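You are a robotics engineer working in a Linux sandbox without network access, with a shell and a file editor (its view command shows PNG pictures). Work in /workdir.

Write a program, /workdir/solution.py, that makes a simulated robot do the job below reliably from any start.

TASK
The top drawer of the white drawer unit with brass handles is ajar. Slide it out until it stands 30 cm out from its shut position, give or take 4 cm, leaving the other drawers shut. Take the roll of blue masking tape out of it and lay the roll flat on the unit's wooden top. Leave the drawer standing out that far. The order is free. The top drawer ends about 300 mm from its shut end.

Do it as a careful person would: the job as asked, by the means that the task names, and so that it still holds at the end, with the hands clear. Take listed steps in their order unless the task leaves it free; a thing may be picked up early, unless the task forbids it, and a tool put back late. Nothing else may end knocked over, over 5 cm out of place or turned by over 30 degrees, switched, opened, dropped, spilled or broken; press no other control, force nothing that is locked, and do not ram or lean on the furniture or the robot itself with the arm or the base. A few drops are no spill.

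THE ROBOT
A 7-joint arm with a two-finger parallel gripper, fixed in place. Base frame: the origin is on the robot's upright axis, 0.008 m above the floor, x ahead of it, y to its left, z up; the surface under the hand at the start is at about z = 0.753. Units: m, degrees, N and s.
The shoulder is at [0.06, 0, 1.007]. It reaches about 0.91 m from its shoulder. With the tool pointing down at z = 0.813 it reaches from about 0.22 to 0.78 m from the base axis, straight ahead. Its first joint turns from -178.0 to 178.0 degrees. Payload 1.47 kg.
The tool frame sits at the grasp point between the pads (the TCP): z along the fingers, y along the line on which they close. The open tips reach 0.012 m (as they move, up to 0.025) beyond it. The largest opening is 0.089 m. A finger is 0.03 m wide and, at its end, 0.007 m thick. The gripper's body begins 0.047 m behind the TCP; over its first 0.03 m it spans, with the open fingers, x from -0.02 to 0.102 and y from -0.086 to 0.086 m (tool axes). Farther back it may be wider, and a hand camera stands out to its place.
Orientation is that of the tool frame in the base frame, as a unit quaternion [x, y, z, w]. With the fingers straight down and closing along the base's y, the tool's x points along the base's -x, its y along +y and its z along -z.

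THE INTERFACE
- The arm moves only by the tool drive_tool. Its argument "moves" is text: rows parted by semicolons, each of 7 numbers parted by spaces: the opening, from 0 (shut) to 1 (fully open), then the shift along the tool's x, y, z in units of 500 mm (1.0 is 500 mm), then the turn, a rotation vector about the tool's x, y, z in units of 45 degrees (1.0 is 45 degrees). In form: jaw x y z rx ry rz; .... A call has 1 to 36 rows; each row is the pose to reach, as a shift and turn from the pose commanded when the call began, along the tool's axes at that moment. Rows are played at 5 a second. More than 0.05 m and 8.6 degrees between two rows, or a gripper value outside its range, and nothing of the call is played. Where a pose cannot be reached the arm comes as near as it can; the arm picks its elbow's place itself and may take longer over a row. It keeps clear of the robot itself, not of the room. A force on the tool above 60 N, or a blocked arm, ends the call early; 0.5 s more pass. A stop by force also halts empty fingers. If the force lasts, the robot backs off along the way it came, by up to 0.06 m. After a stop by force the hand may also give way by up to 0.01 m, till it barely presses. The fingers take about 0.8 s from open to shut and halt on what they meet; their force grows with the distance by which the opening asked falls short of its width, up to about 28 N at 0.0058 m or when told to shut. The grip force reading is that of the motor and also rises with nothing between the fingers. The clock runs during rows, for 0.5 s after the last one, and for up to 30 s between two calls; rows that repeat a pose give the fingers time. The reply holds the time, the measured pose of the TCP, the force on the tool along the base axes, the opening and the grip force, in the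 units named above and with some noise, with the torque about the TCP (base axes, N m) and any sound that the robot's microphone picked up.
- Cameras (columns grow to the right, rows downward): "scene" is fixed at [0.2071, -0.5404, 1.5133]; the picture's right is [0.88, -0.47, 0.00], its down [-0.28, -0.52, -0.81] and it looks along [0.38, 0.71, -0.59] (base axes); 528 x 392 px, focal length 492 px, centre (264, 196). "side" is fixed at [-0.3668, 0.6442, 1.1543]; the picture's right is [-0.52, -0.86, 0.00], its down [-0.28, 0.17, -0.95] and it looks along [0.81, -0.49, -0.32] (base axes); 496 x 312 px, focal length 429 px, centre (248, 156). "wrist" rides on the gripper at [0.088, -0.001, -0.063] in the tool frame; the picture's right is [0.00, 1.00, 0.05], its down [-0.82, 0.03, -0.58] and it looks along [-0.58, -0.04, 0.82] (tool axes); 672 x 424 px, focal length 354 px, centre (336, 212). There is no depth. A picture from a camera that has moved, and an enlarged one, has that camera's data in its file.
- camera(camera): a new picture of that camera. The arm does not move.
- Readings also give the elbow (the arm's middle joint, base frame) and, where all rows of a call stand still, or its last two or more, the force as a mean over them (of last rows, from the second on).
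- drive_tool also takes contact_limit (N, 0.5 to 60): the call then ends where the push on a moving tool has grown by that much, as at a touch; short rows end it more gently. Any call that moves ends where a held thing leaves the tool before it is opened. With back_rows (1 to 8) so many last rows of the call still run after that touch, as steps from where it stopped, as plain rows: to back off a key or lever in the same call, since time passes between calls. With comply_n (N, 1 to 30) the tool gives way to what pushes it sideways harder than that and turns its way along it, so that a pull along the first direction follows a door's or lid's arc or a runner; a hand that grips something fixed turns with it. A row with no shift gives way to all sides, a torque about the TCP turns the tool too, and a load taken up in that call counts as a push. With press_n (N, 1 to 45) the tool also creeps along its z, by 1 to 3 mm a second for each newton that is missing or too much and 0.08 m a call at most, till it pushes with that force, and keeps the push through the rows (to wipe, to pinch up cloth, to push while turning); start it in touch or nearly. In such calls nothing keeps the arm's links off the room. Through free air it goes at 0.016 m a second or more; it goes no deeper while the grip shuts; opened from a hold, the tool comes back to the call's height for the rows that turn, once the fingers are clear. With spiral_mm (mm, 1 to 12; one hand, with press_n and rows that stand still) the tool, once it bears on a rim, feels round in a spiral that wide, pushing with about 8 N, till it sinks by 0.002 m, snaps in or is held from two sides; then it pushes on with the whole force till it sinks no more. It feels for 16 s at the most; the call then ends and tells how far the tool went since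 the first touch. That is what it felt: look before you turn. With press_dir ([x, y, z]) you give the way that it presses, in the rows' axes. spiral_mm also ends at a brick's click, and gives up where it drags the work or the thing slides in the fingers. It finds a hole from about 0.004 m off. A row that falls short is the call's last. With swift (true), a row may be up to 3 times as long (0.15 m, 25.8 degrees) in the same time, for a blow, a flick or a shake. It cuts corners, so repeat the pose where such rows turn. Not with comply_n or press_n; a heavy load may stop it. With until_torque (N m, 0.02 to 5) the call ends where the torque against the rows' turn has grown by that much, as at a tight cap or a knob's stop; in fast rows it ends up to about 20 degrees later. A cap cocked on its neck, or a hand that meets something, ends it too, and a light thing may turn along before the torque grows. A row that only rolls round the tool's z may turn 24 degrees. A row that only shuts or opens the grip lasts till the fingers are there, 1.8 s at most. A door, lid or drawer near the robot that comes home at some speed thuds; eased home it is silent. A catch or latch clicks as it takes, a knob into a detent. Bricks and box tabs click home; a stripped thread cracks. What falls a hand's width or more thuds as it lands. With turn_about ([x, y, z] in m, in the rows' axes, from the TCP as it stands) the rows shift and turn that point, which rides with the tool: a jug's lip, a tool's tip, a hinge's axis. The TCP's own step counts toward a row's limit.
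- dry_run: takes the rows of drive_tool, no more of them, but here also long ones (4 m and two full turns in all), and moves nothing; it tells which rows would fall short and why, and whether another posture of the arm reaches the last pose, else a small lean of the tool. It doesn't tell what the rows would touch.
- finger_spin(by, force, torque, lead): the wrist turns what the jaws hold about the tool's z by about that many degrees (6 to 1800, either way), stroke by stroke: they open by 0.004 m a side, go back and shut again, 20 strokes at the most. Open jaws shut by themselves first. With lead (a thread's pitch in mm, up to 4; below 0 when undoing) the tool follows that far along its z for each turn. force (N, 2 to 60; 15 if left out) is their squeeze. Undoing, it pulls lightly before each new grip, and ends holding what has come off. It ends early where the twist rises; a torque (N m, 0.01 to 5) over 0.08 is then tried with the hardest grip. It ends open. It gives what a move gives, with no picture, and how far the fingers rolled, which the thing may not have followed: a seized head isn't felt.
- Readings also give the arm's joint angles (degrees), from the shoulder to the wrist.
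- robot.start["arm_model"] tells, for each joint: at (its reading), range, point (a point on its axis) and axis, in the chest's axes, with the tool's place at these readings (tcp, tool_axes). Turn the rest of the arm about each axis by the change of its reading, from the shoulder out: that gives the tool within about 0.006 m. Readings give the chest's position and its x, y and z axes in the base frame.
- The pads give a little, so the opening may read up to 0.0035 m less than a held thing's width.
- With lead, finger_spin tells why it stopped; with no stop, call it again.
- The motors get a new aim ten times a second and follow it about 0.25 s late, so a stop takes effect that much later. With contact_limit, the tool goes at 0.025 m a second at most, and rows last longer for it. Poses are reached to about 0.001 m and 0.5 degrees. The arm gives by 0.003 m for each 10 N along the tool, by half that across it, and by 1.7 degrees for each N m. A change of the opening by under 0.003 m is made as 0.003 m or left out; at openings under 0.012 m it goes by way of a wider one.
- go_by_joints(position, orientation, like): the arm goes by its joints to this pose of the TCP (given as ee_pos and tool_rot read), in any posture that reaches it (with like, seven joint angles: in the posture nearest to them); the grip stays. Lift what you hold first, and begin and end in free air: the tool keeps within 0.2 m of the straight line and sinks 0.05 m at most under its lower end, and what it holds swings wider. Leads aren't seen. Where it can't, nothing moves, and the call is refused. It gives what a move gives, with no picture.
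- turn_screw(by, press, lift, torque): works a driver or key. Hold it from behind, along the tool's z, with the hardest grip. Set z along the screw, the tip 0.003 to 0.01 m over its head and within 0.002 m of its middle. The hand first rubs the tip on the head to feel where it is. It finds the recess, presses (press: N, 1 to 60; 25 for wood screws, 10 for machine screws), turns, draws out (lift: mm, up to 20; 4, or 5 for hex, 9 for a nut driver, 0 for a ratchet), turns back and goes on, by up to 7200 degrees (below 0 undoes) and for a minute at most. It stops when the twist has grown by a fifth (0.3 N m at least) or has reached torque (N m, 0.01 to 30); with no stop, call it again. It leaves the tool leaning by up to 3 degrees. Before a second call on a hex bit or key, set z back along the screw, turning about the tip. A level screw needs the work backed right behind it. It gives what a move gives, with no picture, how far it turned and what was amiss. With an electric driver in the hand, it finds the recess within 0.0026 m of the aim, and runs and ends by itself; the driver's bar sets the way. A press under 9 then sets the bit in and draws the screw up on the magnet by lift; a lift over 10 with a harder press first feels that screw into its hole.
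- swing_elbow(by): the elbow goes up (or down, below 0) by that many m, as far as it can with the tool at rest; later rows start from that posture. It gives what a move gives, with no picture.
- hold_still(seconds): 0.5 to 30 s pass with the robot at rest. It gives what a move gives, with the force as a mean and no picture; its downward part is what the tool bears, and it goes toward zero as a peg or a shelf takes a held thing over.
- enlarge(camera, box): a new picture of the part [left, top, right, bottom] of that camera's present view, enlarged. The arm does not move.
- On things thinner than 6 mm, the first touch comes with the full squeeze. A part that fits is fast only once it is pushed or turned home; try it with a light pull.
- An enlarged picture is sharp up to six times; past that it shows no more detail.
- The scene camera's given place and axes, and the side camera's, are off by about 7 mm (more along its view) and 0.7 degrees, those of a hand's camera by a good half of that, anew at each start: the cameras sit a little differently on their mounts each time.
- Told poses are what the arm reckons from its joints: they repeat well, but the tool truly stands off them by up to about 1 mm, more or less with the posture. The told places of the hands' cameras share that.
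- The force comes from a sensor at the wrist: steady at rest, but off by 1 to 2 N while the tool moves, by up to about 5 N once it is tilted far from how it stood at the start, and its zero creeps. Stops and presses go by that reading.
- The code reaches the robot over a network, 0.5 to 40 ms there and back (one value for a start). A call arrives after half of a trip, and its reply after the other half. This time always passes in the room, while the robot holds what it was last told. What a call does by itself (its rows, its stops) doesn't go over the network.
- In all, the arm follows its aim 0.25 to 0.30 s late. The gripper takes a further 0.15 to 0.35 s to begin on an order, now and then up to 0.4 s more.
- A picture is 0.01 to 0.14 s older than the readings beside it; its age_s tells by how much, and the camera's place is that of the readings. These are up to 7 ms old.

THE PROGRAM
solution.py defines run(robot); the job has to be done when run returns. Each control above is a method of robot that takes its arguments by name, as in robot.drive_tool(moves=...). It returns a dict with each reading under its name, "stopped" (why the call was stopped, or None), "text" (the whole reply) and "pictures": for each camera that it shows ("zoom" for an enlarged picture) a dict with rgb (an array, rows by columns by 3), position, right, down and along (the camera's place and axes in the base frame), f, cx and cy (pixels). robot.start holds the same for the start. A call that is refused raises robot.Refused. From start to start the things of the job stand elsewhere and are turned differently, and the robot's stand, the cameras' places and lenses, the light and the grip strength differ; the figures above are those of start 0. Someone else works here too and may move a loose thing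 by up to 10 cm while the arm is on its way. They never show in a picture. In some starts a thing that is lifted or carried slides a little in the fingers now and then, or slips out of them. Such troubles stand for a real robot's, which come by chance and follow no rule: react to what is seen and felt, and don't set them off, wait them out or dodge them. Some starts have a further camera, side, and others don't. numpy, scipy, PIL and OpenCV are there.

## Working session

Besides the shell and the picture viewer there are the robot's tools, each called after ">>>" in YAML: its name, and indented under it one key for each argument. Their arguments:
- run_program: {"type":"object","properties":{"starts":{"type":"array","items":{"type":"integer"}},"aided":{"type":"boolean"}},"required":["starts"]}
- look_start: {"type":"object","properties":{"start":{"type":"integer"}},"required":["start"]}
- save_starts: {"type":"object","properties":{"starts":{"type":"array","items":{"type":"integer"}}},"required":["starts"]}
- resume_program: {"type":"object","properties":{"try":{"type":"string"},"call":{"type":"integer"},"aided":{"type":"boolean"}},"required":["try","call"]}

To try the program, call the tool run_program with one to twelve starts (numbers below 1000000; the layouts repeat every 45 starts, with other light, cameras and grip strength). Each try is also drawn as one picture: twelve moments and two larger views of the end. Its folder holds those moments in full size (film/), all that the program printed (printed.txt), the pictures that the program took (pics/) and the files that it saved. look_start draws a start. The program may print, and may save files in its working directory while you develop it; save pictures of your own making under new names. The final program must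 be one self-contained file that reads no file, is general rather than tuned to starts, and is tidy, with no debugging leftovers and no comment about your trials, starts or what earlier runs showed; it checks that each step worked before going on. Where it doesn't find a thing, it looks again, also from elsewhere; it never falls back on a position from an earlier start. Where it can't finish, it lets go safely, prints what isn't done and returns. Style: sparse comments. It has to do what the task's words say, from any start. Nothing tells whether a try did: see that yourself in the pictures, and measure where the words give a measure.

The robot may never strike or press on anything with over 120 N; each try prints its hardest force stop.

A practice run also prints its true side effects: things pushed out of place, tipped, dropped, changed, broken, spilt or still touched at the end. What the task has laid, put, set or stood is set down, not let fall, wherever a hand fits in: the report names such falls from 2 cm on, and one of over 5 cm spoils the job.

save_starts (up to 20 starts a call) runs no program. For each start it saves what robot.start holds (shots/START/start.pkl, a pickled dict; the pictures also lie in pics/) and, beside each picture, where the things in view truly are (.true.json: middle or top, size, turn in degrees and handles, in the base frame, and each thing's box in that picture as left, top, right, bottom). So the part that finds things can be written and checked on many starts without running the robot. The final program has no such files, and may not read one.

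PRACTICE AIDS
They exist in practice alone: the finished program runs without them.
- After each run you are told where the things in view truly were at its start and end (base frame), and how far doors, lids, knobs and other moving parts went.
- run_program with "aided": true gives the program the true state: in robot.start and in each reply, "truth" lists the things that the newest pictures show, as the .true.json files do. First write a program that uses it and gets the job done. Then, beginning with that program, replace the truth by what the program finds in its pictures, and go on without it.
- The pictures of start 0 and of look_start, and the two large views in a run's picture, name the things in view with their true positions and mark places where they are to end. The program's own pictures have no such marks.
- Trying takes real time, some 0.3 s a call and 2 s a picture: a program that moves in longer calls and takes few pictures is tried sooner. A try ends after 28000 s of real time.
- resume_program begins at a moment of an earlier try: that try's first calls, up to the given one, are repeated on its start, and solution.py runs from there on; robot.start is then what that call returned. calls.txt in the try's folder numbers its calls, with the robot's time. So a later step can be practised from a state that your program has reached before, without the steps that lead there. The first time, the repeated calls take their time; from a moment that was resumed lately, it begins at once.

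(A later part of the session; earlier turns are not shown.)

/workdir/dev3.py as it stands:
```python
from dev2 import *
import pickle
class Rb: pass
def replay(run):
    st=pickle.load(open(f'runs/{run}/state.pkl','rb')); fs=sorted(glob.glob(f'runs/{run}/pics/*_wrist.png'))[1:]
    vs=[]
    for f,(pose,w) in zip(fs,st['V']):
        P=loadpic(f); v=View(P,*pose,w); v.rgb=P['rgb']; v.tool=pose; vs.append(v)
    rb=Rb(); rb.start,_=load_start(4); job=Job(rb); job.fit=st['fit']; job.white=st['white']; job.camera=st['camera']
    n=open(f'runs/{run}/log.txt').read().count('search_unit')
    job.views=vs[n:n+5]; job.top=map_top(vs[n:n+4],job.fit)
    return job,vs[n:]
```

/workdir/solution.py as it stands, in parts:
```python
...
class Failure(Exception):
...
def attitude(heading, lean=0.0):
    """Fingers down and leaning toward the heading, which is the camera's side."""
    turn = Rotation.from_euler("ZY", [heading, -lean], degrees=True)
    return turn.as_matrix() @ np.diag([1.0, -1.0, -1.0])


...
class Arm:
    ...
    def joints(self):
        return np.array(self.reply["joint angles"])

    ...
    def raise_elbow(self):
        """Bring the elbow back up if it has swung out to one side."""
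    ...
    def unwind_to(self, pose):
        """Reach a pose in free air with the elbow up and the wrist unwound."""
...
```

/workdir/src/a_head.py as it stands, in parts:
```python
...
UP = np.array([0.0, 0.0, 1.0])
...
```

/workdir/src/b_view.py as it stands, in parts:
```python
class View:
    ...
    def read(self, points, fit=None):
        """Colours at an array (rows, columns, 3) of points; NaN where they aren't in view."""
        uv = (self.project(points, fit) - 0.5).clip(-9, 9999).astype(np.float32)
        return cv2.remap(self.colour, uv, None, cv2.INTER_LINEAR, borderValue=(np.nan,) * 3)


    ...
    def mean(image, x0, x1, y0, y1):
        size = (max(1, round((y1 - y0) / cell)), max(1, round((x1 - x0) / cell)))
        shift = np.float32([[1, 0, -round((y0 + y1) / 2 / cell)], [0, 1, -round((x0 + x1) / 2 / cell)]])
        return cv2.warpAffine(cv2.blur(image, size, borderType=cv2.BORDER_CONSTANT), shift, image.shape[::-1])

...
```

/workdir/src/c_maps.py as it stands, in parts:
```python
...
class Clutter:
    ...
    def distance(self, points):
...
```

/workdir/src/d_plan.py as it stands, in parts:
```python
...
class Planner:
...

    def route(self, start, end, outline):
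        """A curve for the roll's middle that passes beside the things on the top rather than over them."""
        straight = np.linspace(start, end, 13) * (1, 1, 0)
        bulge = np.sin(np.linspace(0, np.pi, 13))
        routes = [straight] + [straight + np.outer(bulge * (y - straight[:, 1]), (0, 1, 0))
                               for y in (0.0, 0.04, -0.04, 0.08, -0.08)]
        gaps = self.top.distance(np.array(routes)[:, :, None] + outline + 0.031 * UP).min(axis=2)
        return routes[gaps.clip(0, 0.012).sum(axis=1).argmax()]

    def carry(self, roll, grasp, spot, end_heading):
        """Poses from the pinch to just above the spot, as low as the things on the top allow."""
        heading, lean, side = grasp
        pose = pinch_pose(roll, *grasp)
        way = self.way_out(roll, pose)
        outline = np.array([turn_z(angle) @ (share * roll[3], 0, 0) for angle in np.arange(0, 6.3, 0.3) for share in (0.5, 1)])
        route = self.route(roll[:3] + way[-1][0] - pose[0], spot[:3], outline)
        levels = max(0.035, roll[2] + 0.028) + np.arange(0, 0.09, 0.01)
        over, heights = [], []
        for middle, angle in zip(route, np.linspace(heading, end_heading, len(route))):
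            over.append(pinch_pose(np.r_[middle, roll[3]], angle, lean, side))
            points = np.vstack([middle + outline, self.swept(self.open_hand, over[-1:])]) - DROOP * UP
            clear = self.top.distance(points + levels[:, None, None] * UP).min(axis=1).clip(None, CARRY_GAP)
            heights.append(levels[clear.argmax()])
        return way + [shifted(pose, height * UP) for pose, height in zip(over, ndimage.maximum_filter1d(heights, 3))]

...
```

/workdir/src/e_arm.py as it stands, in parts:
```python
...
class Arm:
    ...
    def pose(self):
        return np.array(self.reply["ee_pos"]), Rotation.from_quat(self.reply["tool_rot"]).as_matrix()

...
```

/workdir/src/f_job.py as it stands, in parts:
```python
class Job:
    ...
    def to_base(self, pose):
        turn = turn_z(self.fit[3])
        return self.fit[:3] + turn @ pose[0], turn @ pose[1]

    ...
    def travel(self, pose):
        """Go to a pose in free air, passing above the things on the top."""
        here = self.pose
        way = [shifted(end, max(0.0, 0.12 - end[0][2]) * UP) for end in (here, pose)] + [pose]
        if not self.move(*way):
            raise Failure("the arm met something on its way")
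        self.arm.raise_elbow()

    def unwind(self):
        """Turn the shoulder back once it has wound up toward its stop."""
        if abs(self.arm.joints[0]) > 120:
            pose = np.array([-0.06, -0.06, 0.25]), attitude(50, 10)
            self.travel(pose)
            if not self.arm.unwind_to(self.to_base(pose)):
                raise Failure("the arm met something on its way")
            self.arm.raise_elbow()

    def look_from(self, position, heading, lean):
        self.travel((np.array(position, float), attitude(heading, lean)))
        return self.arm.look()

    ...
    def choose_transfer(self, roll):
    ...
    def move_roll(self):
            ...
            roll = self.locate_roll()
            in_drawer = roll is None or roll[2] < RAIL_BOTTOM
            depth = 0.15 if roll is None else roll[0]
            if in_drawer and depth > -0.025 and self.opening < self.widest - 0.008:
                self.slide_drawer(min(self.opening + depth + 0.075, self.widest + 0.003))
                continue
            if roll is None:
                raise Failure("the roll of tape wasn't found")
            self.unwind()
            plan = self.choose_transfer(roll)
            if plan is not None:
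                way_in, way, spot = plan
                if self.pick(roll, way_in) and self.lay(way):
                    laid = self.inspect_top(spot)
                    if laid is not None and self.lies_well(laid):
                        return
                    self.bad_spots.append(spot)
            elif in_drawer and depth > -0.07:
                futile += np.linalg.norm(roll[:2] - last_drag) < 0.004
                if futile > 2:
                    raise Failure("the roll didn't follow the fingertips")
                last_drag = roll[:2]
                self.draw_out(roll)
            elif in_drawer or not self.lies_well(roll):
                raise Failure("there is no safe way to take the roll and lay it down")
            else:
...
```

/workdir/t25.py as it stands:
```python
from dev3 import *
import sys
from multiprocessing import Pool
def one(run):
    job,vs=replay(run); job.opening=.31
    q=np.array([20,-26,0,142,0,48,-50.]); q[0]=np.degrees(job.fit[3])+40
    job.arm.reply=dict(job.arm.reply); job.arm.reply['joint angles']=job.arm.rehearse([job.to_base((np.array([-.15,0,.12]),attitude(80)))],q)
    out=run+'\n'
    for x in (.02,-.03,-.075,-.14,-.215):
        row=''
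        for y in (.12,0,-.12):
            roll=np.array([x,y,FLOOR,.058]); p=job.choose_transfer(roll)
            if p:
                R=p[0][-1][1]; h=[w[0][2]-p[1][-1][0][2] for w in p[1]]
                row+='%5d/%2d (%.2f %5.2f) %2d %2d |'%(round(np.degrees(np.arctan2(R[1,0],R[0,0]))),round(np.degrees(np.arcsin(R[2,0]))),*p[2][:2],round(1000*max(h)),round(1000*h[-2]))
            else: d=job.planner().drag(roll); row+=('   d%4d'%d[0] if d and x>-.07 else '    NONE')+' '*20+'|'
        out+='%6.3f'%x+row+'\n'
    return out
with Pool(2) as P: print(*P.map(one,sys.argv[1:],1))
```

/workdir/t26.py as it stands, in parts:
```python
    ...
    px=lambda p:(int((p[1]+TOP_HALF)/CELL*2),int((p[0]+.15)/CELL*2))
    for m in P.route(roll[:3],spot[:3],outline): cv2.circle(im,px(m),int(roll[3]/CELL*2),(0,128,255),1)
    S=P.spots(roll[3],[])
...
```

View /workdir/pics/m.png

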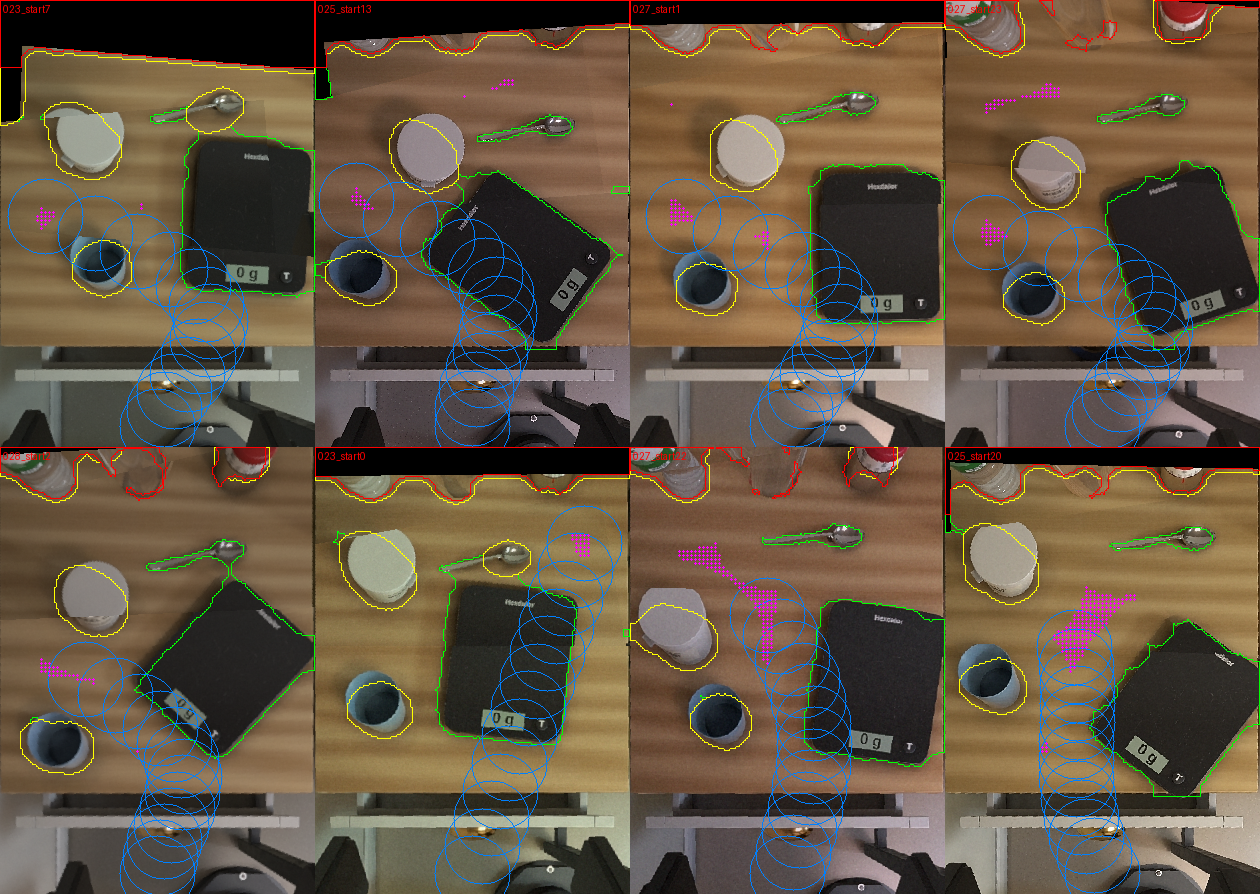

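```bash
cd /workdir && python - <<'E'
s=open('src/d_plan.py').read()
old=s[s.index("    def route(self"):s.index("    def carry(self")]
new='''    def route(self, start, end, outline):
        """A way for the roll's middle that passes beside the things on the top rather than over them."""
        routes = []
        for via in [(start + end) / 2, *itertools.product((end[0] / 2, end[0]), (0.06, 0.03, 0.0, -0.03))]:
            corners = np.array([start, via, end])
            marks = np.r_[0, np.linalg.norm(np.diff(corners, axis=0), axis=1).cumsum()]
            steps = np.linspace(0, marks[-1], int(marks[-1] / 0.019) + 2)
            route = np.column_stack([np.interp(steps, marks, axis) for axis in corners.T] + [0 * steps])
            gaps = self.top.distance(route[:, None] + outline + 0.031 * UP).min(axis=1)
            routes.append((marks[-1] * (0.014 - gaps.clip(-0.02, 0.012).mean()), route))
        return min(routes, key=lambda entry: entry[0])[1]

'''
s=s.replace(old,new)
s=s.replace("route = self.route(roll[:3] + way[-1][0] - pose[0], spot[:3], outline)","route = self.route(roll[:2] + (way[-1][0] - pose[0])[:2], spot[:2], outline)")
open('src/d_plan.py','w').write(s)
E
sed -i 's/P.route(roll\[:3\],spot\[:3\],outline)/P.route(roll[:2],spot[:2],outline)/' t26.py; python t26.py 023_start7 025_start13 027_start1 027_start23 028_start2 023_start0 027_start22 025_start20
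```

```text
(no output)
```

View /workdir/pics/m.png

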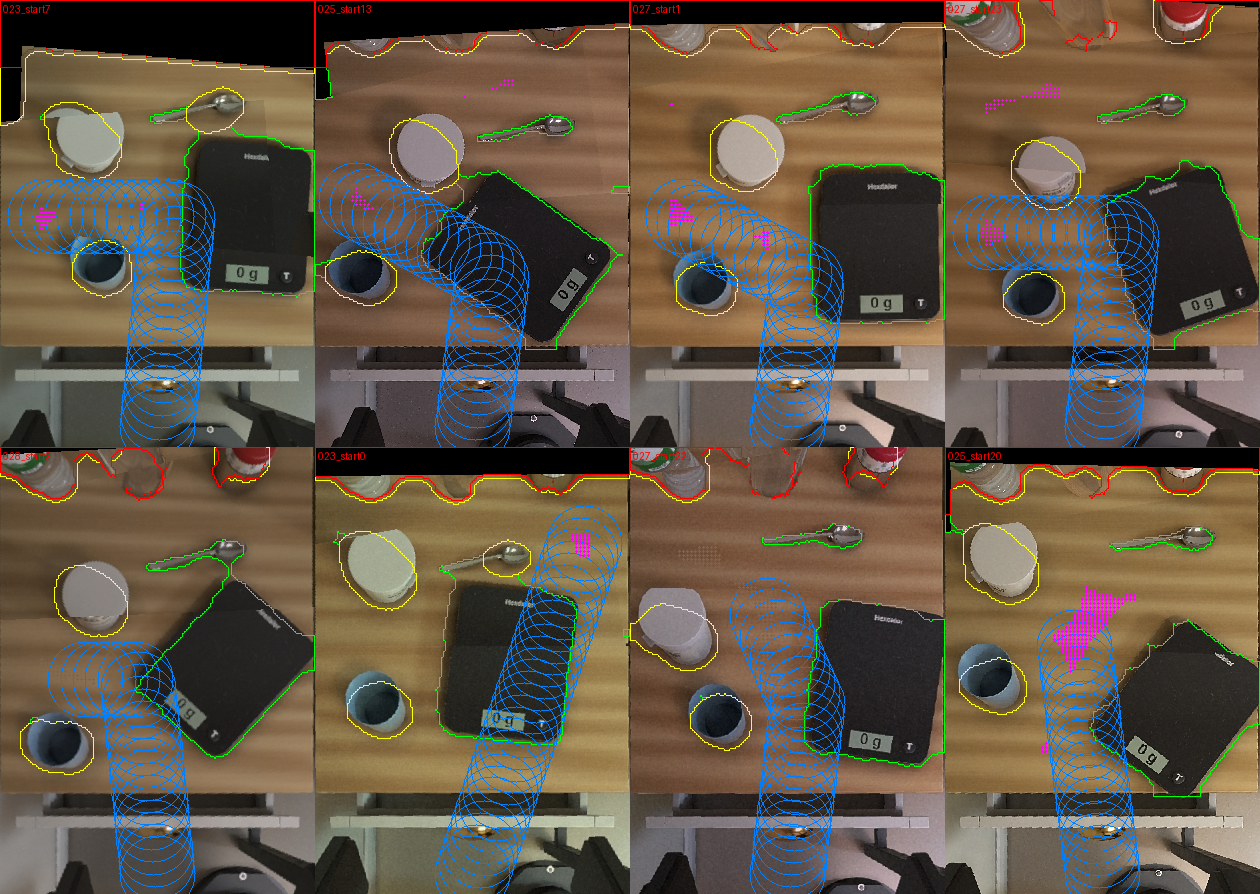

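```bash
cd /workdir && python - <<'E'
s=open('src/d_plan.py').read()
s=s.replace("int(marks[-1] / 0.019) + 2)","max(13, int(marks[-1] / 0.019) + 2))")
s=s.replace("ndimage.maximum_filter1d(heights, 3)","ndimage.maximum_filter1d(heights, 5)")
open('src/d_plan.py','w').write(s)
s=open('src/f_job.py').read()
old=s[s.index("    def unwind(self):"):s.index("    def look_from(")]
new='''    def unwind(self):
        """Return to a posture with all joints far from their stops."""
        pose = np.array([-0.06, -0.06, 0.25]), attitude(50, 10)
        self.travel(pose)
        if not self.arm.unwind_to(self.to_base(pose)):
            raise Failure("the arm met something on its way")
        self.arm.raise_elbow()

'''
s=s.replace(old,new)
s=s.replace('''            self.unwind()
            plan = self.choose_transfer(roll)
            if plan is not None:''','''            if abs(self.arm.joints[0]) > 120:
                self.unwind()
            plan = self.choose_transfer(roll)
            far_back = in_drawer and depth > -0.07
            if plan is None and not far_back:
                self.unwind()
                plan = self.choose_transfer(roll)
            if plan is not None:''')
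s=s.replace("            elif in_drawer and depth > -0.07:","            elif far_back:")
open('src/f_job.py','w').write(s)
E
export OMP_NUM_THREADS=1 OPENBLAS_NUM_THREADS=1; python t25.py 028_start5 023_start7 027_start1 025_start13 && cat src/*.py trace.py > solution.py && python -c "import ast;ast.parse(open('/workdir/solution.py').read())"
```

```text
028_start5
 0.020   d  -5                    |   d -10                    |   d -10                    |
-0.030  -10/35 (0.32 -0.15) 55 55 |  -50/35 (0.32 -0.15) 55 55 |   d -10                    |
-0.075   90/20 (0.32 -0.15) 55 55 |   10/20 (0.32 -0.15) 55 55 |   80/20 (0.32 -0.15) 55 55 |
-0.140   20/20 (0.32 -0.15) 55 55 |   60/20 (0.32 -0.15) 55 55 |  -30/20 (0.32 -0.15) 55 55 |
-0.215   90/20 (0.32 -0.15) 55 55 |   80/20 (0.32 -0.15) 55 55 |  100/20 (0.32 -0.15) 55 55 |
 023_start7
 0.020   d  -5                    |   d -10                    |   d -10                    |
-0.030   70/35 (0.20  0.17) 95 95 |    0/20 (0.20  0.17) 95 95 |   50/20 (0.20  0.17) 95 95 |
-0.075   80/20 (0.20  0.17) 95 95 |    0/20 (0.20  0.17) 95 95 |  -10/20 (0.20  0.17) 95 95 |
-0.140   90/20 (0.20  0.17) 95 95 |    0/20 (0.20  0.17) 95 95 |  -30/20 (0.20  0.17) 95 95 |
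-0.215  160/20 (0.20  0.17) 95 95 |  -40/20 (0.20  0.17) 95 95 |   90/20 (0.20  0.17) 95 95 |
 027_start1
 0.020   d  -5                    |    0/45 (0.20  0.17) 95 95 |   d -10                    |
-0.030  -20/20 (0.20  0.16) 95 95 |    0/20 (0.20  0.16) 95 95 |   60/20 (0.20  0.16) 95 95 |
-0.075   90/20 (0.20  0.16) 95 95 |   80/20 (0.20  0.16) 95 95 |   60/20 (0.20  0.16) 95 95 |
-0.140  100/20 (0.20  0.16) 95 95 |   20/20 (0.20  0.16) 95 95 |  -10/20 (0.20  0.16) 95 95 |
-0.215  100/20 (0.20  0.16) 95 95 |   70/20 (0.20  0.16) 95 95 |  -40/20 (0.20  0.16) 95 95 |
 025_start13
 0.020   d  -5                    |   d -10                    |   d -10                    |
-0.030    0/20 (0.21  0.16) 95 95 |   10/20 (0.21  0.16) 95 95 |   d -10                    |
-0.075   10/20 (0.21  0.16) 95 95 |  -20/20 (0.21  0.16) 95 95 |   80/20 (0.21  0.16) 95 95 |
-0.140   20/20 (0.21  0.16) 95 95 |   60/20 (0.21  0.16) 95 95 |   90/20 (0.21  0.16) 95 95 |
-0.215   90/20 (0.21  0.16) 95 95 |   80/20 (0.21  0.16) 95 95 |  100/20 (0.21  0.16) 95 95 |
```

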